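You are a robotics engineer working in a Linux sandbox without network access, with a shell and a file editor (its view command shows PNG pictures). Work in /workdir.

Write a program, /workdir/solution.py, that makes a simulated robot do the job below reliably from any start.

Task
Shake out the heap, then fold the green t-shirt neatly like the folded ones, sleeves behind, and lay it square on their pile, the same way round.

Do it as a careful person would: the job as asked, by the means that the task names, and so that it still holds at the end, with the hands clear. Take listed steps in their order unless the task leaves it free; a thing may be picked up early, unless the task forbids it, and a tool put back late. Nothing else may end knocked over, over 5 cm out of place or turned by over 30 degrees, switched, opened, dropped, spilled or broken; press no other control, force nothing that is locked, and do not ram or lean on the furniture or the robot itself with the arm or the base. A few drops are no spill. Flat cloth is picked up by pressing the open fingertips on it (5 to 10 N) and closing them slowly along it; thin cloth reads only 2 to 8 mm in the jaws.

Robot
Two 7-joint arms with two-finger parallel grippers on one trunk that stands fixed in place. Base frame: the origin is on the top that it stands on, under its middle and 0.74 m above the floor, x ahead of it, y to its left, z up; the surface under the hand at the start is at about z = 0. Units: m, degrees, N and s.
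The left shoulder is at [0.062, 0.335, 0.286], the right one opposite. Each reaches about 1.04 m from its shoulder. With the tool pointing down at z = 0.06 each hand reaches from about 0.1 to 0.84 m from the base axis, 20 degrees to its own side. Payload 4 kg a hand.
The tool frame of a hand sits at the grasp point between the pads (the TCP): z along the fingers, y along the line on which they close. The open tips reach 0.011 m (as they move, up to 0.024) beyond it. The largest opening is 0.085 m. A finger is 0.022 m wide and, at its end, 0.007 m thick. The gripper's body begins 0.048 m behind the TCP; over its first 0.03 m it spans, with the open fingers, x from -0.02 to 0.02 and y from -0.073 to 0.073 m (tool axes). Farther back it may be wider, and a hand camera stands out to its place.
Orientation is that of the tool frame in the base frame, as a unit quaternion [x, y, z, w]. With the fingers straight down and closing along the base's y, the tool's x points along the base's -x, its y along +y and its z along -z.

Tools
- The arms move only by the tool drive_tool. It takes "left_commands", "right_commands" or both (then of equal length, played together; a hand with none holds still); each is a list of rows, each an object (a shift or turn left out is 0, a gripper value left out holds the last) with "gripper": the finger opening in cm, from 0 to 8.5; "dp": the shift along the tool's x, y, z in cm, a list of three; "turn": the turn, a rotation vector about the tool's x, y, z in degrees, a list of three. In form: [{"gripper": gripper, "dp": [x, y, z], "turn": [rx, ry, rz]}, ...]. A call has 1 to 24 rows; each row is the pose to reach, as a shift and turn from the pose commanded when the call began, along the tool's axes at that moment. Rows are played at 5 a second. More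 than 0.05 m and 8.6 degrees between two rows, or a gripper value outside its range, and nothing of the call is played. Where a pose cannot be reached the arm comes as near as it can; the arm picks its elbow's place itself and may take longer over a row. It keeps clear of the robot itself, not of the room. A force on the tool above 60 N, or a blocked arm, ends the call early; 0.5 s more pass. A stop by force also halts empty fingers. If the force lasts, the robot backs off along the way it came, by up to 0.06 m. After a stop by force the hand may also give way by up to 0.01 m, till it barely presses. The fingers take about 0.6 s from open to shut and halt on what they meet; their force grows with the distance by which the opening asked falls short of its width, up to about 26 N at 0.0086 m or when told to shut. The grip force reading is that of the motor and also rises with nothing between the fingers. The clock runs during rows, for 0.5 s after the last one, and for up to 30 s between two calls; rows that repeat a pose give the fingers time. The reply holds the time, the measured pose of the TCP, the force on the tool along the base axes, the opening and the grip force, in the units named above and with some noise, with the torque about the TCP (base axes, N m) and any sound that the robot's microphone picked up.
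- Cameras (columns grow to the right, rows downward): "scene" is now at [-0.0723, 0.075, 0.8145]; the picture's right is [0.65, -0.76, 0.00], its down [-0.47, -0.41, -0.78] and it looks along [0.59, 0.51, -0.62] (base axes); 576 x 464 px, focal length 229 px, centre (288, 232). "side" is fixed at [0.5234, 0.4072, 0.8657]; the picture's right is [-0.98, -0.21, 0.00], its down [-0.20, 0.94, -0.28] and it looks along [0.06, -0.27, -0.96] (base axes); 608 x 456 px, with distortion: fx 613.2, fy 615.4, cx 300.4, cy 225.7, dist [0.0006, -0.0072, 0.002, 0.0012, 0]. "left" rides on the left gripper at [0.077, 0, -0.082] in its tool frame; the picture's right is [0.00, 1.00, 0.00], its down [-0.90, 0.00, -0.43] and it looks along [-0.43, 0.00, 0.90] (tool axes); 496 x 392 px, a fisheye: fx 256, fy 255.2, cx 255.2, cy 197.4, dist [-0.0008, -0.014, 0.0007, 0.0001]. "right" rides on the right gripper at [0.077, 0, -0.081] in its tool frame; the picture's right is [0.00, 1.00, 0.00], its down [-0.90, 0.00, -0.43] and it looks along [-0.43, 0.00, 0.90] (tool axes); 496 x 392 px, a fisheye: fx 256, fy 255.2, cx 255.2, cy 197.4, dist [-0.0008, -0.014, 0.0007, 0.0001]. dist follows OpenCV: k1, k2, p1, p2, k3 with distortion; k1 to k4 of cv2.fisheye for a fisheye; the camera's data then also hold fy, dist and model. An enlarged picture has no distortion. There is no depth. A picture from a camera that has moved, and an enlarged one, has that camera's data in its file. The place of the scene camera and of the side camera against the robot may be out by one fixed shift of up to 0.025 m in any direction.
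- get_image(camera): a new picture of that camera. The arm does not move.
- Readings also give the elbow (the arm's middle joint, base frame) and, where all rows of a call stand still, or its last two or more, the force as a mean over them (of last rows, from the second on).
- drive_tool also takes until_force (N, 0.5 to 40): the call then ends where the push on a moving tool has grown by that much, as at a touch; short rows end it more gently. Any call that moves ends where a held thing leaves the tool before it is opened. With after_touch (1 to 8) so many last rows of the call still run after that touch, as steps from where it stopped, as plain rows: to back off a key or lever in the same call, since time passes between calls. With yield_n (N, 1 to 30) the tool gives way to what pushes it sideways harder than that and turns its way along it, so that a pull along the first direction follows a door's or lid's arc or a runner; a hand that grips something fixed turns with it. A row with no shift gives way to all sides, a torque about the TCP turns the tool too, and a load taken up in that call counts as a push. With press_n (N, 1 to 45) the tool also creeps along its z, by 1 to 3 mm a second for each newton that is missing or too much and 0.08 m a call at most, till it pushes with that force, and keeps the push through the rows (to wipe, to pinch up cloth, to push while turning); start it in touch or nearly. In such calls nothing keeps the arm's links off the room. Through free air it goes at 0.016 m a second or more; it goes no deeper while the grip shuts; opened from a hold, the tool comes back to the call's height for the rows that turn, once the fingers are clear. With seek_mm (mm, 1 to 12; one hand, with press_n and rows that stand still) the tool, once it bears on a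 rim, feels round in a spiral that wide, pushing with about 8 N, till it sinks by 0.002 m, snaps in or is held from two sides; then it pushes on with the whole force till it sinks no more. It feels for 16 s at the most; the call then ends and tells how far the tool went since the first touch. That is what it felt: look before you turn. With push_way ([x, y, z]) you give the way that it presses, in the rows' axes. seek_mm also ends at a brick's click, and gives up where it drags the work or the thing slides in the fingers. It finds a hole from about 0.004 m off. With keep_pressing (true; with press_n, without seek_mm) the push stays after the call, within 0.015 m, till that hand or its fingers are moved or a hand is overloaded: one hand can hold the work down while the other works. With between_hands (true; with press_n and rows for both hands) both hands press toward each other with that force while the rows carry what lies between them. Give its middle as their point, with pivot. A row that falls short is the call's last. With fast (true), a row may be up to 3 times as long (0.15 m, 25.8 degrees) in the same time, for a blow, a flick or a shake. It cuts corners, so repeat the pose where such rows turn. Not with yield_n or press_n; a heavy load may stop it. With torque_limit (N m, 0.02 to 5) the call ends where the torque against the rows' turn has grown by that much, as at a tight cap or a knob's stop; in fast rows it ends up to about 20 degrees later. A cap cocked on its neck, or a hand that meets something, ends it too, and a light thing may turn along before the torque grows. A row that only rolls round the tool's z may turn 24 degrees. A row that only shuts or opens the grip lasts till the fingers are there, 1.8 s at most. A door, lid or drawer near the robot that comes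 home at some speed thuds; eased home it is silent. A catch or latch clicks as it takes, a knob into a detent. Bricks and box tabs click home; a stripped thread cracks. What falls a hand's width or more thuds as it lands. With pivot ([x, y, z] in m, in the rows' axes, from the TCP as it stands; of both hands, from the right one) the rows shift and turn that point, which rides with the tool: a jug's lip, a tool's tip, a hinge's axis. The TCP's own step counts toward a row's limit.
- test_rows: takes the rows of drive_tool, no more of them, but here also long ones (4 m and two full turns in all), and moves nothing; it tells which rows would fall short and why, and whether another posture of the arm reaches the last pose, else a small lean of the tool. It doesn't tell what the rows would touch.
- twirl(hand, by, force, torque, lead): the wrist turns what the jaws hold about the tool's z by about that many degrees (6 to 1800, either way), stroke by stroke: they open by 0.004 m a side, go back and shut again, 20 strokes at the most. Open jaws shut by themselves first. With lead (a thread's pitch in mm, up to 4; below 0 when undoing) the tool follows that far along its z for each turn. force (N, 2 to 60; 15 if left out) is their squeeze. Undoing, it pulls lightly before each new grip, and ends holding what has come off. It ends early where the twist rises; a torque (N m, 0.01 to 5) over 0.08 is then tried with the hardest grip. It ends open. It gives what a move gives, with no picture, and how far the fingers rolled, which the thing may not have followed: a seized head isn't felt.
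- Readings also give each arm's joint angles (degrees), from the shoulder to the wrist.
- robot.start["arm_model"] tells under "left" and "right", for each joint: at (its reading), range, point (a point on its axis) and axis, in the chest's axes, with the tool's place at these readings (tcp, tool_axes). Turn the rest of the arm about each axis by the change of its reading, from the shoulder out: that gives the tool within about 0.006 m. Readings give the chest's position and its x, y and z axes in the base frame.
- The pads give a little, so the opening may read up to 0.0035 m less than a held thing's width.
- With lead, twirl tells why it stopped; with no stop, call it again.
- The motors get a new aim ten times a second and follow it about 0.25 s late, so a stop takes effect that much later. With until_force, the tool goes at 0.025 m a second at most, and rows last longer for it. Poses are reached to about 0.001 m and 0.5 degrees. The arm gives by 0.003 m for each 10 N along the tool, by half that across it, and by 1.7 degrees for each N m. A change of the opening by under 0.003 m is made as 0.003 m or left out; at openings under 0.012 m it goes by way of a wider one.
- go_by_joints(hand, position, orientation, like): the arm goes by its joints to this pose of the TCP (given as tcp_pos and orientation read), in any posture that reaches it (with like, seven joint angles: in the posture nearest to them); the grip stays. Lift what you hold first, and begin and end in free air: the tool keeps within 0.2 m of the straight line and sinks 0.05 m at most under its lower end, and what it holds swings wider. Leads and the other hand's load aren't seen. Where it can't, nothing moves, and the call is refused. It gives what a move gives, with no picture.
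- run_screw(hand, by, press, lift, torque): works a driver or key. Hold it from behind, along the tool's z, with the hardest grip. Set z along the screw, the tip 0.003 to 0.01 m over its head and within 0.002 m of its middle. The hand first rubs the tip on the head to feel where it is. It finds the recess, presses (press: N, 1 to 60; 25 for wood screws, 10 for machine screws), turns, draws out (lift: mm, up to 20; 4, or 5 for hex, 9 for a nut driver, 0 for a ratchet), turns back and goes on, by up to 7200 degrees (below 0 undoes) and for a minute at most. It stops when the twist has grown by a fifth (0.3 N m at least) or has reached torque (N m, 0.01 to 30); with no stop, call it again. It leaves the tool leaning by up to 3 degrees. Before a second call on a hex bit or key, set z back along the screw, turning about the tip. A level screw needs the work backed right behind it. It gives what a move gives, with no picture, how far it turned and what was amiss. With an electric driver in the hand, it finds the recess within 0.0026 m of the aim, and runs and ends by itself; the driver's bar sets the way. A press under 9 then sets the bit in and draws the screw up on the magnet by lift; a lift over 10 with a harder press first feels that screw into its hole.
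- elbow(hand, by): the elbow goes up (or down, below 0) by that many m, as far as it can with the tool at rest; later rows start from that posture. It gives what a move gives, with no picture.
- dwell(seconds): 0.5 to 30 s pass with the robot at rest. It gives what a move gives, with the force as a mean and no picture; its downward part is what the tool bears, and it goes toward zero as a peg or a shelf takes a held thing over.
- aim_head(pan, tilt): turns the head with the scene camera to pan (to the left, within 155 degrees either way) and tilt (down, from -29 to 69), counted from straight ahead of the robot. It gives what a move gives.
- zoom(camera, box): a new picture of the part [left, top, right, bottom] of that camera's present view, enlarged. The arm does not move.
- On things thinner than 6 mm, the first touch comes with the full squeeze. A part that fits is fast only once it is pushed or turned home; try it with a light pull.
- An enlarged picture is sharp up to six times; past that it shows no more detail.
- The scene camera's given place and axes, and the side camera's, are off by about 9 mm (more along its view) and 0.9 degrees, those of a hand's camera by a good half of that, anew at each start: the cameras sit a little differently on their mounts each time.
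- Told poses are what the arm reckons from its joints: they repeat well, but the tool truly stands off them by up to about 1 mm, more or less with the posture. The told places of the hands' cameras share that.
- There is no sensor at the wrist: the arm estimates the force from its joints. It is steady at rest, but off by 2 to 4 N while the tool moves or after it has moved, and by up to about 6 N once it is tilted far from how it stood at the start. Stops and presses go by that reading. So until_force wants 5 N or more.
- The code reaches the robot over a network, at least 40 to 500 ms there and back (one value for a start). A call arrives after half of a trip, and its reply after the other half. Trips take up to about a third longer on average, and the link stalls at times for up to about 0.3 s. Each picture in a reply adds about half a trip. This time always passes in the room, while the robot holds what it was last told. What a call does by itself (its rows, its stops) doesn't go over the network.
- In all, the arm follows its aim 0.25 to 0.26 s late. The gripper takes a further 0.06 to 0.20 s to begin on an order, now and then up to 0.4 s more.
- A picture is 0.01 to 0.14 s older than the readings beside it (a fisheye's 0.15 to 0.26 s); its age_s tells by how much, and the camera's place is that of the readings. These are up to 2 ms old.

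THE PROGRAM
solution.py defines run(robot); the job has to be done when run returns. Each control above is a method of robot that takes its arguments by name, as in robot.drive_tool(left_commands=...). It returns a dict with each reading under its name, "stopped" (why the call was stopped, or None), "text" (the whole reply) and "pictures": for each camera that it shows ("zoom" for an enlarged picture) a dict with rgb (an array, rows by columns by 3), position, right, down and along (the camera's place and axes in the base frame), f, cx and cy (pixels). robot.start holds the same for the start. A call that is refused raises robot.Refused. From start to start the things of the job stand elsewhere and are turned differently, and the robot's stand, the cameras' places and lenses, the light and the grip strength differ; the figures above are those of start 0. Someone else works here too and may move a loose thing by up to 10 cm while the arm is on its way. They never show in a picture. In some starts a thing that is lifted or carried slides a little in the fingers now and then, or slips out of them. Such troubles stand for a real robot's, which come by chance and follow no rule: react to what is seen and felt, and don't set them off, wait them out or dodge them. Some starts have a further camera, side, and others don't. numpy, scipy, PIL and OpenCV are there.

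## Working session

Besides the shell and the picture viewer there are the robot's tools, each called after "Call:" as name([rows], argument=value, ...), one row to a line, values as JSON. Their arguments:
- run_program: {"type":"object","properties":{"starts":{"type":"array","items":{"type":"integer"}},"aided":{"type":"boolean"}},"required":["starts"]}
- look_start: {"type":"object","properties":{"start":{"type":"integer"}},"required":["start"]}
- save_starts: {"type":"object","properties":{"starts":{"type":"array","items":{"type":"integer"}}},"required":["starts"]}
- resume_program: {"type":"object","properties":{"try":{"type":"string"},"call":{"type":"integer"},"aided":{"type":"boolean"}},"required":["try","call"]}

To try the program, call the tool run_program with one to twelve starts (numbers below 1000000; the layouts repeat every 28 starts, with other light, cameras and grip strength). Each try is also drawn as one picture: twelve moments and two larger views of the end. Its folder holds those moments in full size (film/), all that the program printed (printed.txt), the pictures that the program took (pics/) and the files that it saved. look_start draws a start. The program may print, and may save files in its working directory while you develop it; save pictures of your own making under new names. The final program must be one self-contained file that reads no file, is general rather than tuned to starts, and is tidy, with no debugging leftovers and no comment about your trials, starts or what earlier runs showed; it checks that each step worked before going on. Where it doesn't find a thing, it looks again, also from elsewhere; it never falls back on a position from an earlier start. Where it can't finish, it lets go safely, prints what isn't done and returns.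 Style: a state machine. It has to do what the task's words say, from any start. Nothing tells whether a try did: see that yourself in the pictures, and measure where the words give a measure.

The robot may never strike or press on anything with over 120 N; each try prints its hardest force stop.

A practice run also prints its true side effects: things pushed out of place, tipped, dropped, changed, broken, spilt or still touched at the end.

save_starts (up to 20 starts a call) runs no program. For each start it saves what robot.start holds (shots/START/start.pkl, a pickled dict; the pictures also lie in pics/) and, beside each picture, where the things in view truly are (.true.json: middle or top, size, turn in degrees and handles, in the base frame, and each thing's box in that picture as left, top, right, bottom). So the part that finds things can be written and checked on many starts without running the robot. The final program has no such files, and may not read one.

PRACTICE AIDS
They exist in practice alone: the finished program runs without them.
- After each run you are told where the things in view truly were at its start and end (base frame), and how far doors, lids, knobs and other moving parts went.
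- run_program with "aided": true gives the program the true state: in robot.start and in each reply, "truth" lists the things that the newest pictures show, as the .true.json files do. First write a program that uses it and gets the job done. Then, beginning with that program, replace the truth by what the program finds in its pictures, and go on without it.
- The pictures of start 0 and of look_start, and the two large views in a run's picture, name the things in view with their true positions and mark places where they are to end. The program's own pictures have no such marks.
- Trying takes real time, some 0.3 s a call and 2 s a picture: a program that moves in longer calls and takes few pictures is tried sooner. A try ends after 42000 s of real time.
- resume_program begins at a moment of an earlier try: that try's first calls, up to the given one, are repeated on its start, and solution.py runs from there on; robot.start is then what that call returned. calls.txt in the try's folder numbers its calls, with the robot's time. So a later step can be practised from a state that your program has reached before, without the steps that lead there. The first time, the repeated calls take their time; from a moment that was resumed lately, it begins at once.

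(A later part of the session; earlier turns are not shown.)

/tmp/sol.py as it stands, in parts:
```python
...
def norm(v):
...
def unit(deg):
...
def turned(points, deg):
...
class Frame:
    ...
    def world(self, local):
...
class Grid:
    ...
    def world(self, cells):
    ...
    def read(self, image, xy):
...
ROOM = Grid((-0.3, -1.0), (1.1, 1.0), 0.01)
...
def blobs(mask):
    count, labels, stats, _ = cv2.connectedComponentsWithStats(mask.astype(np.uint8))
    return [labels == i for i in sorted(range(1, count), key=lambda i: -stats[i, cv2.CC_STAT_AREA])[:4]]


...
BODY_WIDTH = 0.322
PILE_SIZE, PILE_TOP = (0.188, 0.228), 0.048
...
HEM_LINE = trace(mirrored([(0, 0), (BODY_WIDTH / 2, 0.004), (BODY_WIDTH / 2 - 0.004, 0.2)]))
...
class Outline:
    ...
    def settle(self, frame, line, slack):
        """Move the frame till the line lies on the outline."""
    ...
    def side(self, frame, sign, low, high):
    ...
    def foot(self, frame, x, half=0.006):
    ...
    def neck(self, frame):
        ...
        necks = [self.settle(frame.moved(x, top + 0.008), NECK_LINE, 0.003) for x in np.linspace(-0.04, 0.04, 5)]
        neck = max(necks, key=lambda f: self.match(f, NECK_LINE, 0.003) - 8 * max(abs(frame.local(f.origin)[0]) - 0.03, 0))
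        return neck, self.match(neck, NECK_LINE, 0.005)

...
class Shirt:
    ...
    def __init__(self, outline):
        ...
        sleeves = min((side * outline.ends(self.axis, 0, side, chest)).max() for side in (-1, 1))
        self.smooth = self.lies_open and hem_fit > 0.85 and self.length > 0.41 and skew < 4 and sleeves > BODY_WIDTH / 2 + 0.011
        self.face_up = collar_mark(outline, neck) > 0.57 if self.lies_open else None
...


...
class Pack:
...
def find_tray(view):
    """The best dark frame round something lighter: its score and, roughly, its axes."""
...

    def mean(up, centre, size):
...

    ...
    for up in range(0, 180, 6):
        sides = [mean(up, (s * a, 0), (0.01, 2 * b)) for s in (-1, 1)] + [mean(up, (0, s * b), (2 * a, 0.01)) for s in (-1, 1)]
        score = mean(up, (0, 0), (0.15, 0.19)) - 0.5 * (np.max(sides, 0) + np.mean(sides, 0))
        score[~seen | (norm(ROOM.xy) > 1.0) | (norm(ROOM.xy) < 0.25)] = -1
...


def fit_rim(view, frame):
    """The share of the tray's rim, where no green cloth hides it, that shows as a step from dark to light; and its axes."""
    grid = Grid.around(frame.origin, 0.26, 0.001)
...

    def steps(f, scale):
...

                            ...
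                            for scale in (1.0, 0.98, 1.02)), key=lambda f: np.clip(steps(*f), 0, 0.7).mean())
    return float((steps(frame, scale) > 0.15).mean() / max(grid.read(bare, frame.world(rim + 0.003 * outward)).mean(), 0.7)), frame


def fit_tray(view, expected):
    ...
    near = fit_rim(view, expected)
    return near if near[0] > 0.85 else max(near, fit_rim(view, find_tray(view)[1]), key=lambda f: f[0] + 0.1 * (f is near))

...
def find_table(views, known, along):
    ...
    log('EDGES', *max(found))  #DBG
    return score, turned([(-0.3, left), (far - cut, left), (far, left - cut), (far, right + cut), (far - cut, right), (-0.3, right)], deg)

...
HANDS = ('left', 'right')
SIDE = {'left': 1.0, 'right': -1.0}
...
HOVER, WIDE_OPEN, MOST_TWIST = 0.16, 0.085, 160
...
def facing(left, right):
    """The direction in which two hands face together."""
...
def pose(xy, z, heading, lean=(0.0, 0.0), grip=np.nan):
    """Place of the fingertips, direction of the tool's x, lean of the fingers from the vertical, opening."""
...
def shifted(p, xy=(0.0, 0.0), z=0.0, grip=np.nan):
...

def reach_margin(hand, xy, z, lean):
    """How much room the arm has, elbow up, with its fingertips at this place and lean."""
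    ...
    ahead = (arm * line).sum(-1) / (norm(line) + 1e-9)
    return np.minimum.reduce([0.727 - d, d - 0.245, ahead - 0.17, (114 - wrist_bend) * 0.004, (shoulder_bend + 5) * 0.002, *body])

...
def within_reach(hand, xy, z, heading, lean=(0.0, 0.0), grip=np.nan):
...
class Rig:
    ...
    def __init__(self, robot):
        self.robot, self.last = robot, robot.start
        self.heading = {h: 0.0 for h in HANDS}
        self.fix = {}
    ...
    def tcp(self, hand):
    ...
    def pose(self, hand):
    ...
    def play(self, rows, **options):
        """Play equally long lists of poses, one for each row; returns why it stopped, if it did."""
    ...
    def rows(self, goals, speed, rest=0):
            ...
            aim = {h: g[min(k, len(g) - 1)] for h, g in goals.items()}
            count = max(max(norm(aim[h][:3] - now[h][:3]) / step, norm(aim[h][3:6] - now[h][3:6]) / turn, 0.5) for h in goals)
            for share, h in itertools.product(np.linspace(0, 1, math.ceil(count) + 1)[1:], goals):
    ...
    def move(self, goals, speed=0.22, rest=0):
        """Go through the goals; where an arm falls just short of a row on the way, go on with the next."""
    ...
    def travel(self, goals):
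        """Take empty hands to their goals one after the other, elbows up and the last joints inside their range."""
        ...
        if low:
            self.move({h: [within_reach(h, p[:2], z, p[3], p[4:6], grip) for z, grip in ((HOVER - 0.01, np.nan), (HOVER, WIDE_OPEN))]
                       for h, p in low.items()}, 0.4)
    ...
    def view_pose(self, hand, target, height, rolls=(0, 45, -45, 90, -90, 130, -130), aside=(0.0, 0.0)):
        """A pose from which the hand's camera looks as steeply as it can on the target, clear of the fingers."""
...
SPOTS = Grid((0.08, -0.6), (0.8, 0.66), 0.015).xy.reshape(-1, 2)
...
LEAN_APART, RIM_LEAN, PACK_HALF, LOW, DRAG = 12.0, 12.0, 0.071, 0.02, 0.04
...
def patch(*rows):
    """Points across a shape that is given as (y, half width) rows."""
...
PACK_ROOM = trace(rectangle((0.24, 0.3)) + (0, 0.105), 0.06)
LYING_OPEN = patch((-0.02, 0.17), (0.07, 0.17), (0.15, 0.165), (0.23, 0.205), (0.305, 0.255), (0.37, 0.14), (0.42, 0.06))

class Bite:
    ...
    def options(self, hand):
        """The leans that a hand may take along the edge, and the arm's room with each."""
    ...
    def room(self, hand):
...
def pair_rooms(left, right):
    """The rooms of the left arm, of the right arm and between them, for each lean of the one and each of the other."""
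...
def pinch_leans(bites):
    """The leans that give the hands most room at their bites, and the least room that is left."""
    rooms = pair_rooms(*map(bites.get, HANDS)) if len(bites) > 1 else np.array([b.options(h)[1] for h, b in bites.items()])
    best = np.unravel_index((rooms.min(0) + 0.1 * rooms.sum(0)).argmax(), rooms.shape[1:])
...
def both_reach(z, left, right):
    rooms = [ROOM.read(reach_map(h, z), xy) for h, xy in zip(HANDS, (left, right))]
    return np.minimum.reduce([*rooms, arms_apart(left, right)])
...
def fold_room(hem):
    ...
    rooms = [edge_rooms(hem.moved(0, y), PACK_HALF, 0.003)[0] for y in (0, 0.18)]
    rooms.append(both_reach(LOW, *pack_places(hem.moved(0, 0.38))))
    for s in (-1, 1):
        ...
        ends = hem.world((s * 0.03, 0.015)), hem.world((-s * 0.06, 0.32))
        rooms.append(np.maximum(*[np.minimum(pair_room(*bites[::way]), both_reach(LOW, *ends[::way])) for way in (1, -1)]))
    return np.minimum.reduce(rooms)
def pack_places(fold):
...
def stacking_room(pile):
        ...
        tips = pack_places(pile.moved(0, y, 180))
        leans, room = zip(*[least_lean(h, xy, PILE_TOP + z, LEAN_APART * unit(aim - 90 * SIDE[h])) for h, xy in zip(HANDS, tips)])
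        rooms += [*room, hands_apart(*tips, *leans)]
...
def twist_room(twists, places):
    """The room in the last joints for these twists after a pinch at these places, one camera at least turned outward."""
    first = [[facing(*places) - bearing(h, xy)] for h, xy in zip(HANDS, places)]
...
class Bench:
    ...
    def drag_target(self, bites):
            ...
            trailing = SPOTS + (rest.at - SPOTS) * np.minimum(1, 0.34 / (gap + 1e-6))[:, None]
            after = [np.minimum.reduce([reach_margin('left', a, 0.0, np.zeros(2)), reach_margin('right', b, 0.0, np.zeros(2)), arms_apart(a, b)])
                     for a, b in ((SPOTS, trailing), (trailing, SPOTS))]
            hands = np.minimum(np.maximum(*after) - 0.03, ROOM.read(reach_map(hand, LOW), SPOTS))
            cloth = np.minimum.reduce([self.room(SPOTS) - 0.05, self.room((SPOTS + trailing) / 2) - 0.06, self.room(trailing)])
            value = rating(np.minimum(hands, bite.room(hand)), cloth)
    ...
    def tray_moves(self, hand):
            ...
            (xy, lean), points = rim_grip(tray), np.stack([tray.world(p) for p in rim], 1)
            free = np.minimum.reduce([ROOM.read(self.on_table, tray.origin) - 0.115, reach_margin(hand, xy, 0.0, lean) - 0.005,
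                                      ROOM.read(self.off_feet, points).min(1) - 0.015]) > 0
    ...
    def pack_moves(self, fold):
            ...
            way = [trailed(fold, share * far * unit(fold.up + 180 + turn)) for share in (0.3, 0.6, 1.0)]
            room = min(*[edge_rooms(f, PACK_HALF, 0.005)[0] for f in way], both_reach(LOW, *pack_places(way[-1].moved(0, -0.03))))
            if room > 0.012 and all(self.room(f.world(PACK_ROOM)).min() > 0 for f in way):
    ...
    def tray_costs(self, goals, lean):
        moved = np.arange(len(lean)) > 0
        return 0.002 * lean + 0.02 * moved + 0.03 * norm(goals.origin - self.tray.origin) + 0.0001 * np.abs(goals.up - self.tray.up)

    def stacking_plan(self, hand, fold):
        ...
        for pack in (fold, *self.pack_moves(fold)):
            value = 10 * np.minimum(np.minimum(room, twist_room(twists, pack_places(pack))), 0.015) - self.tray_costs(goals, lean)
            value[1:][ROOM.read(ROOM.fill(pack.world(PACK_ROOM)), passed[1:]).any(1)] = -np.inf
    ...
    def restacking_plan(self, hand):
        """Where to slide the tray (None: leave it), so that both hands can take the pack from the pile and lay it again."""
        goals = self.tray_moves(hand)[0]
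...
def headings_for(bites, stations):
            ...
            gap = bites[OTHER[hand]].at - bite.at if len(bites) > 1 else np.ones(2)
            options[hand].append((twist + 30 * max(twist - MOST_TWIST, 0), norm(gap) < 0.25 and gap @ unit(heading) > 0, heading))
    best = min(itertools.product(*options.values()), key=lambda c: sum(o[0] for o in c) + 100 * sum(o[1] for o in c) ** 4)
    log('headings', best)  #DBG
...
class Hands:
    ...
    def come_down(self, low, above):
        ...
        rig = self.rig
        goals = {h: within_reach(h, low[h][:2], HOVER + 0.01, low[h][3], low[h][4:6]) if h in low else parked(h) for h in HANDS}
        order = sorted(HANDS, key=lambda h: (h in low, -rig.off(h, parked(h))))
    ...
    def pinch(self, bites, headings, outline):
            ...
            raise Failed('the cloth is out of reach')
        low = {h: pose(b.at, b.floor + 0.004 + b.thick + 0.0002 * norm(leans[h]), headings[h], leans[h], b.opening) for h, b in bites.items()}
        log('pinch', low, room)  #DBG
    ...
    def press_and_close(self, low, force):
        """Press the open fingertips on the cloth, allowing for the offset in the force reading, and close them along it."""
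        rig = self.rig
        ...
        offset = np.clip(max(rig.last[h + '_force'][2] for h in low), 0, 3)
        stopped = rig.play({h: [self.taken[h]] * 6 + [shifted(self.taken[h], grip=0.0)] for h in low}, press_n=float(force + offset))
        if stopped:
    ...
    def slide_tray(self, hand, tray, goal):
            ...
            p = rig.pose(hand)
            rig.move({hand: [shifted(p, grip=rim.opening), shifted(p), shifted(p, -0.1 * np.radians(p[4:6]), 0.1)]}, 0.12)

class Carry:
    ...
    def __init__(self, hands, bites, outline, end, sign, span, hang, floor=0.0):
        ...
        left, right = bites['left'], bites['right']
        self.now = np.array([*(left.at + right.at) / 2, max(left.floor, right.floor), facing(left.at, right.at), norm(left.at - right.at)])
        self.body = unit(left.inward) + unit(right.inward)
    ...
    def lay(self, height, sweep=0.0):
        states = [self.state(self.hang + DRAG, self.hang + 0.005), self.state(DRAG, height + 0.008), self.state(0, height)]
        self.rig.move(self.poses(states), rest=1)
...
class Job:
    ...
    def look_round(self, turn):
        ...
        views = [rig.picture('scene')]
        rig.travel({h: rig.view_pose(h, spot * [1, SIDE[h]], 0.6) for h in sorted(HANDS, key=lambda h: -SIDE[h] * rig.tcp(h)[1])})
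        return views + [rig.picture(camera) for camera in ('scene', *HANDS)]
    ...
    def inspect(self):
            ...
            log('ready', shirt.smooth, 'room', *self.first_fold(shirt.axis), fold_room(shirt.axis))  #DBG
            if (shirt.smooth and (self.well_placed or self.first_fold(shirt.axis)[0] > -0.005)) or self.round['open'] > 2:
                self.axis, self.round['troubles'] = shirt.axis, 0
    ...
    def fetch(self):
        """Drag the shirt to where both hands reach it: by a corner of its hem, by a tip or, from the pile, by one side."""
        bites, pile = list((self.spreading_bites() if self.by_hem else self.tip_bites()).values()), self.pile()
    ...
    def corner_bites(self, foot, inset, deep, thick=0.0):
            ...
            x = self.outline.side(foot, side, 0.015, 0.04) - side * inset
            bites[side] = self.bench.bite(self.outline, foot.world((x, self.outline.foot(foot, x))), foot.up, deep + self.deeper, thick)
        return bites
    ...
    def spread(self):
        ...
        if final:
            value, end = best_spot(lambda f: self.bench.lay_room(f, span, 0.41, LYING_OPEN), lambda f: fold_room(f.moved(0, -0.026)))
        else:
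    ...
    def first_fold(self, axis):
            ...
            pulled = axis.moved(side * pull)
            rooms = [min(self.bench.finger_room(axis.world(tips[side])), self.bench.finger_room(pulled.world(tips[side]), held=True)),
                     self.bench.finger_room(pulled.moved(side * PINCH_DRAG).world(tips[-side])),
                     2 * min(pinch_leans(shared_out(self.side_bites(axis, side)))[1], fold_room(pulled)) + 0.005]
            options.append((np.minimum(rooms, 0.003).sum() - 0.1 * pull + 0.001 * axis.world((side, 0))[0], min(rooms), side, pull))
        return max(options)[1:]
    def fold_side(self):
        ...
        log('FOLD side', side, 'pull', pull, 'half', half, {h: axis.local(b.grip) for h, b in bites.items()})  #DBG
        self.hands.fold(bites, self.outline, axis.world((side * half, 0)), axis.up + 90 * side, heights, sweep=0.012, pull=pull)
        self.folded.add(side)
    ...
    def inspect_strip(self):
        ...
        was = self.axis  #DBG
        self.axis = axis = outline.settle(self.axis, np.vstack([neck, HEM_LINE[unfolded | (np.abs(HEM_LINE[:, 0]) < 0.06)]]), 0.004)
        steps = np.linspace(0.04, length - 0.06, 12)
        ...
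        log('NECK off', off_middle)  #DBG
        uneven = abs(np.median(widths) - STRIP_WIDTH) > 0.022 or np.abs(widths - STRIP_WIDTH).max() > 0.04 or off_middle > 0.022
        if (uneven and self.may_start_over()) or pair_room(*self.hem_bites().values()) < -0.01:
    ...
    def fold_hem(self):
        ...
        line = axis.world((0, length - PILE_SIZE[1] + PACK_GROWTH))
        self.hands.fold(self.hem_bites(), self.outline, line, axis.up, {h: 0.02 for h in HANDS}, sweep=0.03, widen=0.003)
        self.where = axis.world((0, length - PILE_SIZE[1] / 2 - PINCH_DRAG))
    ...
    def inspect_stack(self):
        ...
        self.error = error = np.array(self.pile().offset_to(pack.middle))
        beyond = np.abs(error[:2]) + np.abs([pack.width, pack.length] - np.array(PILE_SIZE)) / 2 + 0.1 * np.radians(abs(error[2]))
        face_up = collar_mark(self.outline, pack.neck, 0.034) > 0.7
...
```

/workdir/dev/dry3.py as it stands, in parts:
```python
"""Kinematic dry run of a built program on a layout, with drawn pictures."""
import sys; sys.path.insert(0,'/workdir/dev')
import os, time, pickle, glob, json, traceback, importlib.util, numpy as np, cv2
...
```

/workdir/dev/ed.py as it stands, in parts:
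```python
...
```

```bash
cd /workdir; cat > /tmp/wrap.py <<'EOF'
import sys; sys.path.insert(0,'/workdir/dev')
from ed import *
def br(f, start, at, indent):
    """Break the line that holds `start` before `at`."""
    s=open(f).read(); assert s.count(start)==1,(start,s.count(start))
    i=s.index(at,s.index(start)); open(f,'w').write(s[:i].rstrip(' ')+'\n'+' '*indent+s[i:])
br(B,'neck = max(necks,','key=lambda',19)
sub(B,"self.smooth = self.lies_open and hem_fit > 0.85 and self.length > 0.41 and skew < 4 and sleeves > BODY_WIDTH / 2 + 0.011",
 "self.smooth = (self.lies_open and hem_fit > 0.85 and self.length > 0.41 and skew < 4\n                       and sleeves > BODY_WIDTH / 2 + 0.011)")
sub(B,"sides = [mean(up, (s * a, 0), (0.01, 2 * b)) for s in (-1, 1)] + [mean(up, (0, s * b), (2 * a, 0.01)) for s in (-1, 1)]",
 "sides = [mean(up, (s * a, 0), (0.01, 2 * b)) for s in (-1, 1)]\n        sides += [mean(up, (0, s * b), (2 * a, 0.01)) for s in (-1, 1)]")
sub(B,"The share of the tray's rim, where no green cloth hides it, that shows as a step from dark to light; and its axes.","The share of the tray's bare rim that shows as a step from dark to light, and the tray's axes.")
sub(B,"    return float((steps(frame, scale) > 0.15).mean() / max(grid.read(bare, frame.world(rim + 0.003 * outward)).mean(), 0.7)), frame",
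 "    in_sight = grid.read(bare, frame.world(rim + 0.003 * outward)).mean()\n    return float((steps(frame, scale) > 0.15).mean() / max(in_sight, 0.7)), frame")
sub(B,"    return near if near[0] > 0.85 else max(near, fit_rim(view, find_tray(view)[1]), key=lambda f: f[0] + 0.1 * (f is near))",
 "    if near[0] > 0.85:\n        return near\n    return max(near, fit_rim(view, find_tray(view)[1]), key=lambda f: f[0] + 0.1 * (f is near))")
br(B,'return score, turned([(-0.3, left)','(far, right + cut)',26)
br(C,'return np.minimum.reduce([0.727 - d','(114 - wrist_bend)',30)
br(C,'count = max(max(norm(aim[h][:3]','for h in goals)',24)
sub(C,"            self.move({h: [within_reach(h, p[:2], z, p[3], p[4:6], grip) for z, grip in ((HOVER - 0.01, np.nan), (HOVER, WIDE_OPEN))]",
 "            way_up = (HOVER - 0.01, np.nan), (HOVER, WIDE_OPEN)\n            self.move({h: [within_reach(h, p[:2], z, p[3], p[4:6], grip) for z, grip in way_up]")
br(D,'LYING_OPEN = patch(','(0.305, 0.255)',19)
sub(D,"    rooms = pair_rooms(*map(bites.get, HANDS)) if len(bites) > 1 else np.array([b.options(h)[1] for h, b in bites.items()])",
 "    if len(bites) > 1:\n        rooms = pair_rooms(*map(bites.get, HANDS))\n    else:\n        rooms = np.array([b.options(h)[1] for h, b in bites.items()])")
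br(D,'rooms.append(np.maximum(*[np.minimum(pair_room','for way in (1, -1)',34)
br(D,'leans, room = zip(*[least_lean','for h, xy in zip',28)
sub(D,"The room in the last joints for these twists after a pinch at these places, one camera at least turned outward.","The room in the last joints for these twists after a pinch at these places, a camera turned outward.")
br(D,"after = [np.minimum.reduce([reach_margin('left'","reach_margin('right'",40)
br(D,"cloth = np.minimum.reduce([self.room(SPOTS) - 0.05","self.room(trailing)]",39)
br(D,"free = np.minimum.reduce([ROOM.read(self.on_table, tray.origin)","reach_margin(hand, xy",38)
br(D,"room = min(*[edge_rooms(f, PACK_HALF, 0.005)","both_reach(LOW",23)
sub(D,"        moved = np.arange(len(lean)) > 0\n        return 0.002 * lean + 0.02 * moved + 0.03 * norm(goals.origin - self.tray.origin) + 0.0001 * np.abs(goals.up - self.tray.up)",
 "        moved, far = np.arange(len(lean)) > 0, norm(goals.origin - self.tray.origin)\n        return 0.002 * lean + 0.02 * moved + 0.03 * far + 0.0001 * np.abs(goals.up - self.tray.up)")
sub(D,"            value = 10 * np.minimum(np.minimum(room, twist_room(twists, pack_places(pack))), 0.015) - self.tray_costs(goals, lean)",
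 "            least = np.minimum(room, twist_room(twists, pack_places(pack)))\n            value = 10 * np.minimum(least, 0.015) - self.tray_costs(goals, lean)")
sub(D,"so that both hands can take the pack from the pile and lay it again.","so that both hands can lay the pack on the pile again.")
sub(E,"            options[hand].append((twist + 30 * max(twist - MOST_TWIST, 0), norm(gap) < 0.25 and gap @ unit(heading) > 0, heading))",
 "            camera_between = norm(gap) < 0.25 and gap @ unit(heading) > 0\n            options[hand].append((twist + 30 * max(twist - MOST_TWIST, 0), camera_between, heading))")
br(E,"best = min(itertools.product(*options","key=lambda c",15)
br(E,"goals = {h: within_reach(h, low[h][:2]","for h in HANDS}",17)
br(E,"low = {h: pose(b.at, b.floor","for h, b in bites.items()",15)
sub(E,"allowing for the offset in the force reading, and close them along it.","allowing for the force reading's offset, and close them.")
sub(E,"        stopped = rig.play({h: [self.taken[h]] * 6 + [shifted(self.taken[h], grip=0.0)] for h in low}, press_n=float(force + offset))",
 "        rows = {h: [self.taken[h]] * 6 + [shifted(self.taken[h], grip=0.0)] for h in low}\n        stopped = rig.play(rows, press_n=float(force + offset))")
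sub(E,"            rig.move({hand: [shifted(p, grip=rim.opening), shifted(p), shifted(p, -0.1 * np.radians(p[4:6]), 0.1)]}, 0.12)",
 "            clear = shifted(p, -0.1 * np.radians(p[4:6]), 0.1)\n            rig.move({hand: [shifted(p, grip=rim.opening), shifted(p), clear]}, 0.12)")
br(E,"self.now = np.array([*(left.at","facing(left.at",29)
br(E,"states = [self.state(self.hang + DRAG","self.state(0, height)",18)
sub(F,"        rig.travel({h: rig.view_pose(h, spot * [1, SIDE[h]], 0.6) for h in sorted(HANDS, key=lambda h: -SIDE[h] * rig.tcp(h)[1])})",
 "        outer_first = sorted(HANDS, key=lambda h: -SIDE[h] * rig.tcp(h)[1])\n        rig.travel({h: rig.view_pose(h, spot * [1, SIDE[h]], 0.6) for h in outer_first})")
sub(F,"            if (shirt.smooth and (self.well_placed or self.first_fold(shirt.axis)[0] > -0.005)) or self.round['open'] > 2:",
 "            ready = shirt.smooth and (self.well_placed or self.first_fold(shirt.axis)[0] > -0.005)\n            if ready or self.round['open'] > 2:")
sub(F,"Drag the shirt to where both hands reach it: by a corner of its hem, by a tip or, from the pile, by one side.","Drag the shirt to where both hands reach it: by its hem, by a tip or, from the pile, by one side.")
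sub(F,"            bites[side] = self.bench.bite(self.outline, foot.world((x, self.outline.foot(foot, x))), foot.up, deep + self.deeper, thick)",
 "            edge = foot.world((x, self.outline.foot(foot, x)))\n            bites[side] = self.bench.bite(self.outline, edge, foot.up, deep + self.deeper, thick)")
br(F,"value, end = best_spot(lambda f: self.bench.lay_room(f, span, 0.41, LYING_OPEN), lambda","lambda f: fold_room",35)
br(F,"rooms = [min(self.bench.finger_room","self.bench.finger_room(pulled.world",25)
sub(F,"            options.append((np.minimum(rooms, 0.003).sum() - 0.1 * pull + 0.001 * axis.world((side, 0))[0], min(rooms), side, pull))",
 "            value = np.minimum(rooms, 0.003).sum() - 0.1 * pull + 0.001 * axis.world((side, 0))[0]\n            options.append((value, min(rooms), side, pull))")
sub(F,"        self.hands.fold(bites, self.outline, axis.world((side * half, 0)), axis.up + 90 * side, heights, sweep=0.012, pull=pull)",
 "        line = axis.world((side * half, 0))\n        self.hands.fold(bites, self.outline, line, axis.up + 90 * side, heights, sweep=0.012, pull=pull)")
sub(F,"        self.axis = axis = outline.settle(self.axis, np.vstack([neck, HEM_LINE[unfolded | (np.abs(HEM_LINE[:, 0]) < 0.06)]]), 0.004)",
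 "        hem = HEM_LINE[unfolded | (np.abs(HEM_LINE[:, 0]) < 0.06)]\n        self.axis = axis = outline.settle(self.axis, np.vstack([neck, hem]), 0.004)")
sub(F,"uneven = abs(np.median(widths) - STRIP_WIDTH) > 0.022 or np.abs(widths - STRIP_WIDTH).max() > 0.04 or off_middle > 0.022",
 "uneven = (abs(np.median(widths) - STRIP_WIDTH) > 0.022 or np.abs(widths - STRIP_WIDTH).max() > 0.04\n                  or off_middle > 0.022)")
br(F,"self.hands.fold(self.hem_bites()","sweep=0.03",24)
sub(F,"        beyond = np.abs(error[:2]) + np.abs([pack.width, pack.length] - np.array(PILE_SIZE)) / 2 + 0.1 * np.radians(abs(error[2]))",
 "        misfit = np.abs([pack.width, pack.length] - np.array(PILE_SIZE))\n        beyond = np.abs(error[:2]) + misfit / 2 + 0.1 * np.radians(abs(error[2]))")
EOF
python3 /tmp/wrap.py && python3 dev/build.py clean && awk 'length>120' solution.py; cat dev/dryall.sh; python3 dev/build.py /tmp/sol.py && time dev/dryall.sh 'FAILED|!!!|Not done|lies folded|Error' 0 1 6 16 22 27
```

```text
1684 lines
#!/bin/bash
# usage: dryall.sh PATTERN starts...
cd /workdir; P="$1"; shift; A=(); B=(); k=0
for s in "$@"; do if (( k++ % 2 )); then B+=($s); else A+=($s); fi; done
export OMP_NUM_THREADS=1 OPENBLAS_NUM_THREADS=1
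python3 dev/dry3.py "$P" "${A[@]}" > /tmp/dryA.txt 2>&1 &
python3 dev/dry3.py "$P" "${B[@]}" > /tmp/dryB.txt 2>&1; wait
cat /tmp/dryA.txt /tmp/dryB.txt
python3 - "$@" <<'PY'
import sys, cv2, numpy as np
ims=[cv2.imread(f'/tmp/dry/{s}/plan.png') for s in sys.argv[1:]]
while len(ims)%7: ims.append(ims[0]*0)
cv2.imwrite('/workdir/view/dry.png', np.vstack([np.hstack(ims[k:k+7]) for k in range(0,len(ims),7)]))
PY
1756 lines
== start 0
The shirt lies folded on the pile.
clock 427.4 {'survey': 1, 'fetch': 1, 'shake_out': 1, 'spread': 3, 'fold_side': 2, 'fold_hem': 1, 'draw_pack': 1, 'fetch_tray': 1, 'stack': 1, 'return_tray': 1}
cpu 56.0 
== start 6
The shirt lies folded on the pile.
clock 362.3 {'survey': 1, 'shake_out': 1, 'spread': 3, 'fold_side': 2, 'fold_hem': 1, 'fetch_tray': 1, 'stack': 1, 'return_tray': 1}
cpu 38.6 ('!!! REACH', 9, ('right', [0.088, -0.115, 0.044], 0.241))
!!! APART -0.023 [0.09, -0.1, 0.07] [0.34, 0.05, 0.07] STATE spread 147.4
== start 22
The shirt lies folded on the pile.
clock 324.3 {'survey': 1, 'shake_out': 1, 'spread': 1, 'fold_side': 2, 'fold_hem': 1, 'draw_pack': 1, 'fetch_tray': 1, 'stack': 1, 'return_tray': 1}
cpu 35.3 
== start 1
The shirt lies folded on the pile.
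clock 305.6 {'survey': 1, 'fetch': 1, 'shake_out': 1, 'spread': 1, 'fold_side': 2, 'fold_hem': 1, 'fetch_tray': 1, 'stack': 1, 'return_tray': 1}
cpu 46.4 
== start 16
The shirt lies folded on the pile.
clock 312.5 {'survey': 1, 'shake_out': 1, 'spread': 1, 'fold_side': 2, 'fold_hem': 1, 'draw_pack': 1, 'fetch_tray': 1, 'stack': 1, 'return_tray': 1}
cpu 36.2 
== start 27
The shirt lies folded on the pile.
clock 396.8 {'survey': 1, 'shake_out': 1, 'spread': 3, 'fold_side': 2, 'fold_hem': 1, 'draw_pack': 1, 'fetch_tray': 1, 'stack': 1, 'return_tray': 1}
cpu 46.1 
real	2m11.398s
user	4m1.501s
sys	0m9.033s
```

```bash
cd /workdir; python3 dev/build.py clean; grep -nE "DBG|log\(|open\(|self\.v\b|import" solution.py | grep -v np.log; rm -rf /tmp/src_021; cp -r src /tmp/src_021; cp solution.py /tmp/solution_021_clean.py; python3 -m pyflakes solution.py 2>&1 | head -3
```

```text
1684 lines
7:import collections
8:import functools
9:import itertools
10:import math
12:import cv2
13:import numpy as np
14:from scipy.ndimage import gaussian_filter1d, map_coordinates
15:from scipy.optimize import least_squares
16:from scipy.spatial import cKDTree
17:from scipy.spatial.transform import Rotation as Rot
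python3.13: No module named pyflakes
```

Call:
run_program(starts=[168,178,184,186,188,189,191,192,195,171,174,181], aided=false)

```text
start 168: the program ran to its end; ended at 623 s after 201 calls; force stops 0; side effects: none; picture: runs/021_start168/film.png
truly, at the start (base frame, m): green t-shirt middle [0.623, 0.316, 0.032], its own corners (two of the hem, then the upper outer ends) [[0.69, 0.359, 0.001], [0.63, 0.316, 0.001], [0.531, 0.377, 0.001], [0.709, 0.276, 0.001]], the middle of its top edge [0.539, 0.294, 0.005], 21% lying open; folded yellow t-shirt middle [0.403, 0.537, 0.037], turned -129.0 degrees; folded red t-shirt middle [0.408, 0.542, 0.016], turned -131.0 degrees; laundry tray middle [0.402, 0.541, 0.007], turned -130.0 degrees
truly, at the end (base frame, m): green t-shirt middle [0.389, 0.538, 0.063], its own corners (two of the hem, then the upper outer ends) [[0.525, 0.54, 0.059], [0.408, 0.449, 0.05], [0.441, 0.538, 0.062], [0.419, 0.539, 0.06]], the middle of its top edge [0.485, 0.477, 0.049], 28% lying open; folded yellow t-shirt middle [0.403, 0.531, 0.037], turned -129.0 degrees; folded red t-shirt middle [0.408, 0.536, 0.016], turned -131.0 degrees; laundry tray middle [0.402, 0.535, 0.007], turned -130.0 degrees
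truly, parts that move: brown carton left top flap turns from 90 (shut) to 0 (open) degrees: 0 at the start, 0 to 0 on the way, 0 at the end; brown carton front top flap turns from 90 (shut) to 0 (open) degrees: 0 at the start, 0 to 0 on the way, 0 at the end; brown carton back top flap turns from 90 (shut) to 0 (open) degrees: 0 at the start, 0 to 0 on the way, 0 at the end
The shirt lies folded on the pile.

start 178: the program ran to its end; ended at 568 s after 193 calls; force stops 0; side effects: none; picture: runs/021_start178/film.png
truly, at the start (base frame, m): green t-shirt middle [0.544, 0.27, 0.032], its own corners (two of the hem, then the upper outer ends) [[0.589, 0.334, 0.001], [0.55, 0.273, 0.001], [0.435, 0.293, 0.001], [0.638, 0.265, 0.001]], the middle of its top edge [0.474, 0.218, 0.005], 20% lying open; folded yellow t-shirt middle [0.323, 0.453, 0.037], turned -126.0 degrees; folded red t-shirt middle [0.329, 0.46, 0.016], turned -129.0 degrees; laundry tray middle [0.323, 0.457, 0.007], turned -128.0 degrees
truly, at the end (base frame, m): green t-shirt middle [0.31, 0.46, 0.062], its own corners (two of the hem, then the upper outer ends) [[0.417, 0.453, 0.055], [0.338, 0.372, 0.049], [0.308, 0.407, 0.069], [0.345, 0.417, 0.076]], the middle of its top edge [0.417, 0.418, 0.049], 29% lying open; folded yellow t-shirt middle [0.322, 0.447, 0.037], turned -126.0 degrees; folded red t-shirt middle [0.328, 0.453, 0.016], turned -129.0 degrees; laundry tray middle [0.322, 0.451, 0.007], turned -127.0 degrees
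truly, parts that move: brown carton left top flap turns from 90 (shut) to 0 (open) degrees: 0 at the start, 0 to 0 on the way, 0 at the end; brown carton front top flap turns from 90 (shut) to 0 (open) degrees: 0 at the start, 0 to 0 on the way, 0 at the end; brown carton back top flap turns from 90 (shut) to 0 (open) degrees: 0 at the start, 0 to 0 on the way, 0 at the end
The shirt lies folded on the pile.

start 184: the program ran to its end; ended at 444 s after 149 calls; force stops 0; side effects: none; picture: runs/021_start184/film.png
truly, at the start (base frame, m): green t-shirt middle [0.408, -0.447, 0.032], its own corners (two of the hem, then the upper outer ends) [[0.477, -0.486, 0.001], [0.412, -0.454, 0.001], [0.42, -0.338, 0.001], [0.413, -0.542, 0.001]], the middle of its top edge [0.35, -0.383, 0.005], 20% lying open; folded yellow t-shirt middle [0.609, -0.194, 0.037], turned 141.0 degrees; folded red t-shirt middle [0.613, -0.198, 0.016], turned 138.0 degrees; laundry tray middle [0.613, -0.193, 0.007], turned 139.0 degrees
truly, at the end (base frame, m): green t-shirt middle [0.621, -0.189, 0.062], its own corners (two of the hem, then the upper outer ends) [[0.603, -0.284, 0.057], [0.517, -0.219, 0.059], [0.616, -0.203, 0.058], [0.592, -0.213, 0.083]], the middle of its top edge [0.557, -0.275, 0.049], 28% lying open
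The shirt lies folded on the pile.

start 186: the program ran to its end; ended at 402 s after 134 calls; force stops 0; side effects: none; picture: runs/021_start186/film.png
truly, at the start (base frame, m): green t-shirt middle [0.594, -0.118, 0.032], its own corners (two of the hem, then the upper outer ends) [[0.671, -0.099, 0.001], [0.601, -0.121, 0.001], [0.526, -0.031, 0.001], [0.663, -0.183, 0.001]], the middle of its top edge [0.507, -0.113, 0.005], 21% lying open; folded yellow t-shirt middle [0.545, 0.173, 0.037], turned -174.0 degrees; folded red t-shirt middle [0.551, 0.172, 0.016], turned -177.0 degrees; laundry tray middle [0.548, 0.176, 0.007], turned -176.0 degrees
truly, at the end (base frame, m): green t-shirt middle [0.544, 0.179, 0.061], its own corners (two of the hem, then the upper outer ends) [[0.597, 0.096, 0.052], [0.502, 0.076, 0.058], [0.595, 0.155, 0.06], [0.531, 0.16, 0.071]], the middle of its top edge [0.554, 0.06, 0.049], 27% lying open
The shirt lies folded on the pile.

start 188: the program ran to its end; ended at 564 s after 180 calls; force stops 0; side effects: none; picture: runs/021_start188/film.png
truly, at the start (base frame, m): green t-shirt middle [0.488, 0.324, 0.032], its own corners (two of the hem, then the upper outer ends) [[0.527, 0.393, 0.001], [0.494, 0.328, 0.001], [0.378, 0.336, 0.001], [0.582, 0.329, 0.001]], the middle of its top edge [0.424, 0.266, 0.005], 20% lying open; folded yellow t-shirt middle [0.27, 0.533, 0.037], turned -135.0 degrees; folded red t-shirt middle [0.27, 0.536, 0.016], turned -138.0 degrees; laundry tray middle [0.27, 0.537, 0.007], turned -136.0 degrees
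truly, at the end (base frame, m): green t-shirt middle [0.263, 0.541, 0.06], its own corners (two of the hem, then the upper outer ends) [[0.37, 0.511, 0.065], [0.284, 0.414, 0.057], [0.292, 0.513, 0.072], [0.306, 0.554, 0.059]], the middle of its top edge [0.355, 0.476, 0.051], 29% lying open; folded yellow t-shirt middle [0.269, 0.529, 0.037], turned -135.0 degrees; folded red t-shirt middle [0.269, 0.532, 0.016], turned -138.0 degrees; laundry tray middle [0.268, 0.533, 0.007], turned -136.0 degrees
truly, parts that move: brown carton left top flap turns from 90 (shut) to 0 (open) degrees: 0 at the start, 0 to 0 on the way, 0 at the end; brown carton front top flap turns from 90 (shut) to 0 (open) degrees: 0 at the start, 0 to 0 on the way, 0 at the end; brown carton back top flap turns from 90 (shut) to 0 (open) degrees: 0 at the start, 0 to 0 on the way, 0 at the end
The shirt lies folded on the pile.

start 189: the program ran to its end; ended at 426 s after 135 calls; force stops 0; side effects: none; picture: runs/021_start189/film.png
truly, at the start (base frame, m): green t-shirt middle [0.554, -0.153, 0.032], its own corners (two of the hem, then the upper outer ends) [[0.632, -0.138, 0.001], [0.561, -0.155, 0.001], [0.493, -0.061, 0.001], [0.619, -0.222, 0.001]], the middle of its top edge [0.468, -0.141, 0.005], 21% lying open; folded yellow t-shirt middle [0.564, 0.173, 0.037], turned -174.0 degrees; folded red t-shirt middle [0.571, 0.172, 0.016], turned -176.0 degrees; laundry tray middle [0.567, 0.176, 0.007], turned -175.0 degrees
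truly, at the end (base frame, m): green t-shirt middle [0.561, 0.183, 0.062], its own corners (two of the hem, then the upper outer ends) [[0.609, 0.093, 0.054], [0.517, 0.095, 0.049], [0.611, 0.164, 0.064], [0.537, 0.156, 0.068]], the middle of its top edge [0.566, 0.075, 0.049], 26% lying open
The shirt lies folded on the pile.

start 191: the program ran to its end; ended at 601 s after 195 calls; force stops 0; side effects: none; picture: runs/021_start191/film.png
truly, at the start (base frame, m): green t-shirt middle [0.546, 0.298, 0.032], its own corners (two of the hem, then the upper outer ends) [[0.574, 0.372, 0.001], [0.552, 0.302, 0.001], [0.436, 0.293, 0.001], [0.639, 0.316, 0.001]], the middle of its top edge [0.491, 0.23, 0.005], 21% lying open; folded yellow t-shirt middle [0.271, 0.511, 0.037], turned -132.0 degrees; folded red t-shirt middle [0.274, 0.515, 0.016], turned -134.0 degrees; laundry tray middle [0.271, 0.515, 0.007], turned -133.0 degrees
truly, at the end (base frame, m): green t-shirt middle [0.261, 0.517, 0.062], its own corners (two of the hem, then the upper outer ends) [[0.374, 0.483, 0.057], [0.305, 0.405, 0.064], [0.28, 0.488, 0.08], [0.301, 0.556, 0.056]], the middle of its top edge [0.338, 0.444, 0.053], 27% lying open; folded yellow t-shirt middle [0.27, 0.509, 0.037], turned -132.0 degrees; folded red t-shirt middle [0.272, 0.513, 0.016], turned -135.0 degrees; laundry tray middle [0.27, 0.513, 0.007], turned -134.0 degrees
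truly, parts that move: brown carton left top flap turns from 90 (shut) to 0 (open) degrees: 0 at the start, 0 to 0 on the way, 0 at the end; brown carton front top flap turns from 90 (shut) to 0 (open) degrees: 0 at the start, 0 to 0 on the way, 0 at the end; brown carton back top flap turns from 90 (shut) to 0 (open) degrees: 0 at the start, 0 to 0 on the way, 0 at the end
The shirt lies folded on the pile.

start 192: the program ran to its end; ended at 660 s after 200 calls; force stops 0; side effects: none; picture: runs/021_start192/film.png
truly, at the start (base frame, m): green t-shirt middle [0.642, 0.404, 0.032], its own corners (two of the hem, then the upper outer ends) [[0.669, 0.479, 0.001], [0.648, 0.409, 0.001], [0.531, 0.398, 0.001], [0.734, 0.425, 0.001]], the middle of its top edge [0.588, 0.336, 0.005], 21% lying open; folded yellow t-shirt middle [0.424, 0.598, 0.037], turned -137.0 degrees; folded red t-shirt middle [0.424, 0.6, 0.016], turned -139.0 degrees; laundry tray middle [0.424, 0.602, 0.007], turned -138.0 degrees
truly, at the end (base frame, m): green t-shirt middle [0.411, 0.598, 0.062], its own corners (two of the hem, then the upper outer ends) [[0.51, 0.551, 0.054], [0.424, 0.496, 0.053], [0.46, 0.616, 0.062], [0.403, 0.548, 0.074]], the middle of its top edge [0.491, 0.521, 0.049], 26% lying open; folded yellow t-shirt middle [0.419, 0.589, 0.037], turned -136.0 degrees; folded red t-shirt middle [0.419, 0.591, 0.016], turned -139.0 degrees; laundry tray middle [0.419, 0.593, 0.007], turned -137.0 degrees
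truly, parts that move: brown carton left top flap turns from 90 (shut) to 0 (open) degrees: 0 at the start, 0 to 0 on the way, 0 at the end; brown carton front top flap turns from 90 (shut) to 0 (open) degrees: 0 at the start, 0 to 0 on the way, 0 at the end; brown carton back top flap turns from 90 (shut) to 0 (open) degrees: 0 at the start, 0 to 0 on the way, 0 at the end
The shirt lies folded on the pile.

start 195: the program ran to its end; ended at 470 s after 151 calls; force stops 0; side effects: none; picture: runs/021_start195/film.png
truly, at the start (base frame, m): green t-shirt middle [0.433, -0.469, 0.032], its own corners (two of the hem, then the upper outer ends) [[0.474, -0.536, 0.001], [0.433, -0.476, 0.001], [0.497, -0.379, 0.001], [0.391, -0.553, 0.001]], the middle of its top edge [0.414, -0.384, 0.005], 21% lying open; folded yellow t-shirt middle [0.632, -0.235, 0.037], turned 133.0 degrees; folded red t-shirt middle [0.633, -0.234, 0.016], turned 130.0 degrees; laundry tray middle [0.636, -0.235, 0.007], turned 131.0 degrees
truly, at the end (base frame, m): green t-shirt middle [0.639, -0.229, 0.064], its own corners (two of the hem, then the upper outer ends) [[0.616, -0.316, 0.057], [0.564, -0.251, 0.054], [0.618, -0.258, 0.083], [0.611, -0.267, 0.065]], the middle of its top edge [0.556, -0.307, 0.049], 27% lying open
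The shirt lies folded on the pile.

start 171: the program ran to its end; ended at 686 s after 204 calls; force stops 0; side effects: none; picture: runs/021_start171/film.png
truly, at the start (base frame, m): green t-shirt middle [0.559, 0.294, 0.032], its own corners (two of the hem, then the upper outer ends) [[0.591, 0.366, 0.001], [0.565, 0.298, 0.001], [0.449, 0.295, 0.001], [0.653, 0.307, 0.001]], the middle of its top edge [0.501, 0.229, 0.005], 21% lying open; folded yellow t-shirt middle [0.327, 0.532, 0.037], turned -140.0 degrees; folded red t-shirt middle [0.324, 0.532, 0.016], turned -143.0 degrees; laundry tray middle [0.327, 0.536, 0.007], turned -142.0 degrees
truly, at the end (base frame, m): green t-shirt middle [0.32, 0.541, 0.06], its own corners (two of the hem, then the upper outer ends) [[0.417, 0.49, 0.058], [0.352, 0.43, 0.053], [0.383, 0.556, 0.058], [0.344, 0.542, 0.066]], the middle of its top edge [0.399, 0.454, 0.049], 26% lying open; folded yellow t-shirt middle [0.326, 0.529, 0.037], turned -141.0 degrees; folded red t-shirt middle [0.324, 0.529, 0.016], turned -143.0 degrees; laundry tray middle [0.327, 0.533, 0.007], turned -142.0 degrees
truly, parts that move: brown carton back top flap turns from 90 (shut) to 0 (open) degrees: 0 at the start, 0 to 0 on the way, 0 at the end; brown carton front top flap turns from 90 (shut) to 0 (open) degrees: 0 at the start, 0 to 0 on the way, 0 at the end; brown carton left top flap turns from 90 (shut) to 0 (open) degrees: 0 at the start, 0 to 0 on the way, 0 at the end
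The shirt lies folded on the pile.

start 174: the program ran to its end; ended at 404 s after 134 calls; force stops 0; side effects: none; picture: runs/021_start174/film.png
truly, at the start (base frame, m): green t-shirt middle [0.59, -0.135, 0.032], its own corners (two of the hem, then the upper outer ends) [[0.667, -0.153, 0.001], [0.595, -0.14, 0.001], [0.57, -0.026, 0.001], [0.62, -0.224, 0.001]], the middle of its top edge [0.516, -0.089, 0.005], 21% lying open; folded yellow t-shirt middle [0.578, 0.179, 0.037], turned -180.0 degrees; folded red t-shirt middle [0.581, 0.18, 0.016], turned 178.0 degrees; laundry tray middle [0.581, 0.182, 0.007], turned 179.0 degrees
truly, at the end (base frame, m): green t-shirt middle [0.578, 0.191, 0.06], its own corners (two of the hem, then the upper outer ends) [[0.621, 0.084, 0.054], [0.514, 0.08, 0.055], [0.641, 0.17, 0.058], [0.538, 0.167, 0.065]], the middle of its top edge [0.593, 0.078, 0.052], 27% lying open
The shirt lies folded on the pile.

start 181: the program ran to its end; ended at 437 s after 149 calls; force stops 0; side effects: none; picture: runs/021_start181/film.png
truly, at the start (base frame, m): green t-shirt middle [0.514, 0.257, 0.032], its own corners (two of the hem, then the upper outer ends) [[0.575, 0.307, 0.001], [0.521, 0.258, 0.001], [0.416, 0.308, 0.001], [0.603, 0.226, 0.001]], the middle of its top edge [0.432, 0.226, 0.005], 20% lying open; folded yellow t-shirt middle [0.297, 0.503, 0.037], turned -138.0 degrees; folded red t-shirt middle [0.296, 0.504, 0.016], turned -141.0 degrees; laundry tray middle [0.298, 0.507, 0.007], turned -140.0 degrees
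truly, at the end (base frame, m): green t-shirt middle [0.286, 0.511, 0.062], its own corners (two of the hem, then the upper outer ends) [[0.377, 0.473, 0.049], [0.315, 0.399, 0.051], [0.275, 0.483, 0.067], [0.322, 0.478, 0.068]], the middle of its top edge [0.351, 0.415, 0.049], 27% lying open; folded yellow t-shirt middle [0.298, 0.502, 0.037], turned -138.0 degrees; folded red t-shirt middle [0.297, 0.503, 0.016], turned -141.0 degrees; laundry tray middle [0.299, 0.506, 0.007], turned -140.0 degrees
truly, parts that move: brown carton left top flap turns from 90 (shut) to 0 (open) degrees: 0 at the start, 0 to 0 on the way, 0 at the end; brown carton front top flap turns from 90 (shut) to 0 (open) degrees: 0 at the start, 0 to 0 on the way, 0 at the end; brown carton back top flap turns from 90 (shut) to 0 (open) degrees: 0 at the start, 0 to 0 on the way, 0 at the end
The shirt lies folded on the pile.
```

```bash
cd /workdir; cmp solution.py /tmp/solution_021_clean.py && echo same; cat runs/021_*/printed.txt | sort | uniq -c; cat > dev/fin.py <<'EOF'
from new import *
# usage: fin.py RUN : measures the end of clean runs from their pictures
ims=[]
for run in runs(sys.argv[1]):
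    s=run.split('start')[-1]; zs=sorted(glob.glob(run+'/pics/*zoom.png'))
    off=None
    for f in zs[:4]:
        v=View(pic(f)); fit,tray=fit_tray(v,find_tray(v)[1]); pf,pile=find_pile(v,tray.origin)
        if fit>0.6 and pf>0.65: tray.up+=180*(abs(wrap(pile.up-tray.up))>90); off=tray.offset_to(pile); home=tray; break
    v=View(pic(zs[-1])); fit,tray=fit_tray(v,home); tray.up+=180*(abs(wrap(tray.up-home.up))>90)
    pile=tray.moved(*off); o=Outline.of_shirt(v,tray.origin,PILE_TOP+0.012); p=Pack(o,pile.up); L=pile.local(o.points)
    edges=np.array([o.side(pile,-1,-0.08,0.06)+0.0945,o.side(pile,1,-0.08,0.06)-0.0945,o.foot(pile,0,0.06)+0.1145,L[:,1].max()-0.1145])
    ext=np.array([L[:,0].min()+0.0945,L[:,0].max()-0.0945,L[:,1].min()+0.1145])
    print(s,'fit %.2f'%fit,'size',np.round([p.width*100,p.length*100],1),'turn %.1f'%wrap(p.middle.up-pile.up),'edges',np.round(edges*100,1),'extremes',np.round(ext*100,1),'stray %.1f neck %.1f'%(p.stray*100,p.off_middle*100),'tray',np.round(np.array(home.offset_to(tray))*[100,100,1],1))
    im=upright(zs[-1],pile.origin,pile.up,0.16,440,0.06,s); k=440/0.32
    cv2.rectangle(im,(int(220-0.0945*k),int(220-0.1145*k)),(int(220+0.0945*k),int(220+0.1145*k)),(255,255,255),1)
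    ims.append(im)
sheet(ims,4,'/workdir/view/a.jpg')
EOF
python3 dev/fin.py 021
```

```text
same
     12 The shirt lies folded on the pile.
168 fit 0.95 size [19.5 23. ] turn 0.7 edges [ 0.2  0.9 -0.5 -0.4] extremes [-0.   1.6 -0.7] stray 0.7 neck 1.0 tray [ 0.2  0.4 -0.4]
171 fit 1.00 size [17. 23.] turn 1.9 edges [ 0.7 -1.  -0.1  0.2] extremes [-0.2 -0.3 -0.4] stray 1.0 neck 0.1 tray [0.1 0.1 0. ]
174 fit 0.91 size [18.6 22.7] turn 0.8 edges [ 0.2  0.1 -0.2 -0.3] extremes [-0.7  0.6 -0.6] stray 0.9 neck 1.5 tray [-0.1  0.3 -0.4]
178 fit 1.00 size [18.6 21.9] turn 2.7 edges [-0.4 -0.8 -0.1 -0.9] extremes [-0.8 -0.3 -0.5] stray 0.5 neck 1.7 tray [0.4 0.2 0.4]
181 fit 1.00 size [18.3 22. ] turn 0.2 edges [ 0.4 -0.   0.  -0.8] extremes [-0.3  0.3 -0.3] stray 0.7 neck 1.5 tray [0.1 0.  0. ]
184 fit 1.00 size [19.3 22.7] turn 1.1 edges [-0.8 -0.3 -0.5 -0.5] extremes [-1.4 -0.  -0.6] stray 0.5 neck 0.8 tray [-0.4  0.1 -0.8]
186 fit 0.94 size [18.1 22.7] turn -0.3 edges [ 0.4 -0.3  0.5  0.2] extremes [0.2 0.2 0.4] stray 0.4 neck 0.1 tray [-0.2  0.1 -0.8]
188 fit 0.97 size [19.4 22.8] turn -0.2 edges [-0.2  0.3 -0.1 -0.2] extremes [-0.8  1.4 -0.3] stray 1.0 neck 1.8 tray [-0.   0.1  0. ]
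189 fit 0.99 size [17.1 21.4] turn -1.4 edges [ 1.3 -0.4  0.5 -0.9] extremes [0.8 0.3 0.4] stray 0.7 neck 0.4 tray [-0.2  0.1 -1.2]
191 fit 0.99 size [18.1 21.7] turn 3.2 edges [ 0.5 -0.1  0.4 -0.9] extremes [-0.4  0.1  0.3] stray 0.7 neck 0.7 tray [-0.1  0.  -1.2]
192 fit 0.93 size [17.4 22.2] turn 0.7 edges [ 0.8 -0.5  0.1 -0.7] extremes [ 0.5  0.4 -0. ] stray 1.0 neck 0.1 tray [0.5 0.3 0. ]
195 fit 0.92 size [17.7 22.3] turn 2.9 edges [ 0.  -0.9 -0.  -0.7] extremes [-0.6 -0.7 -0.1] stray 0.7 neck 0.5 tray [ 0.3  0.5 -0.4]
```

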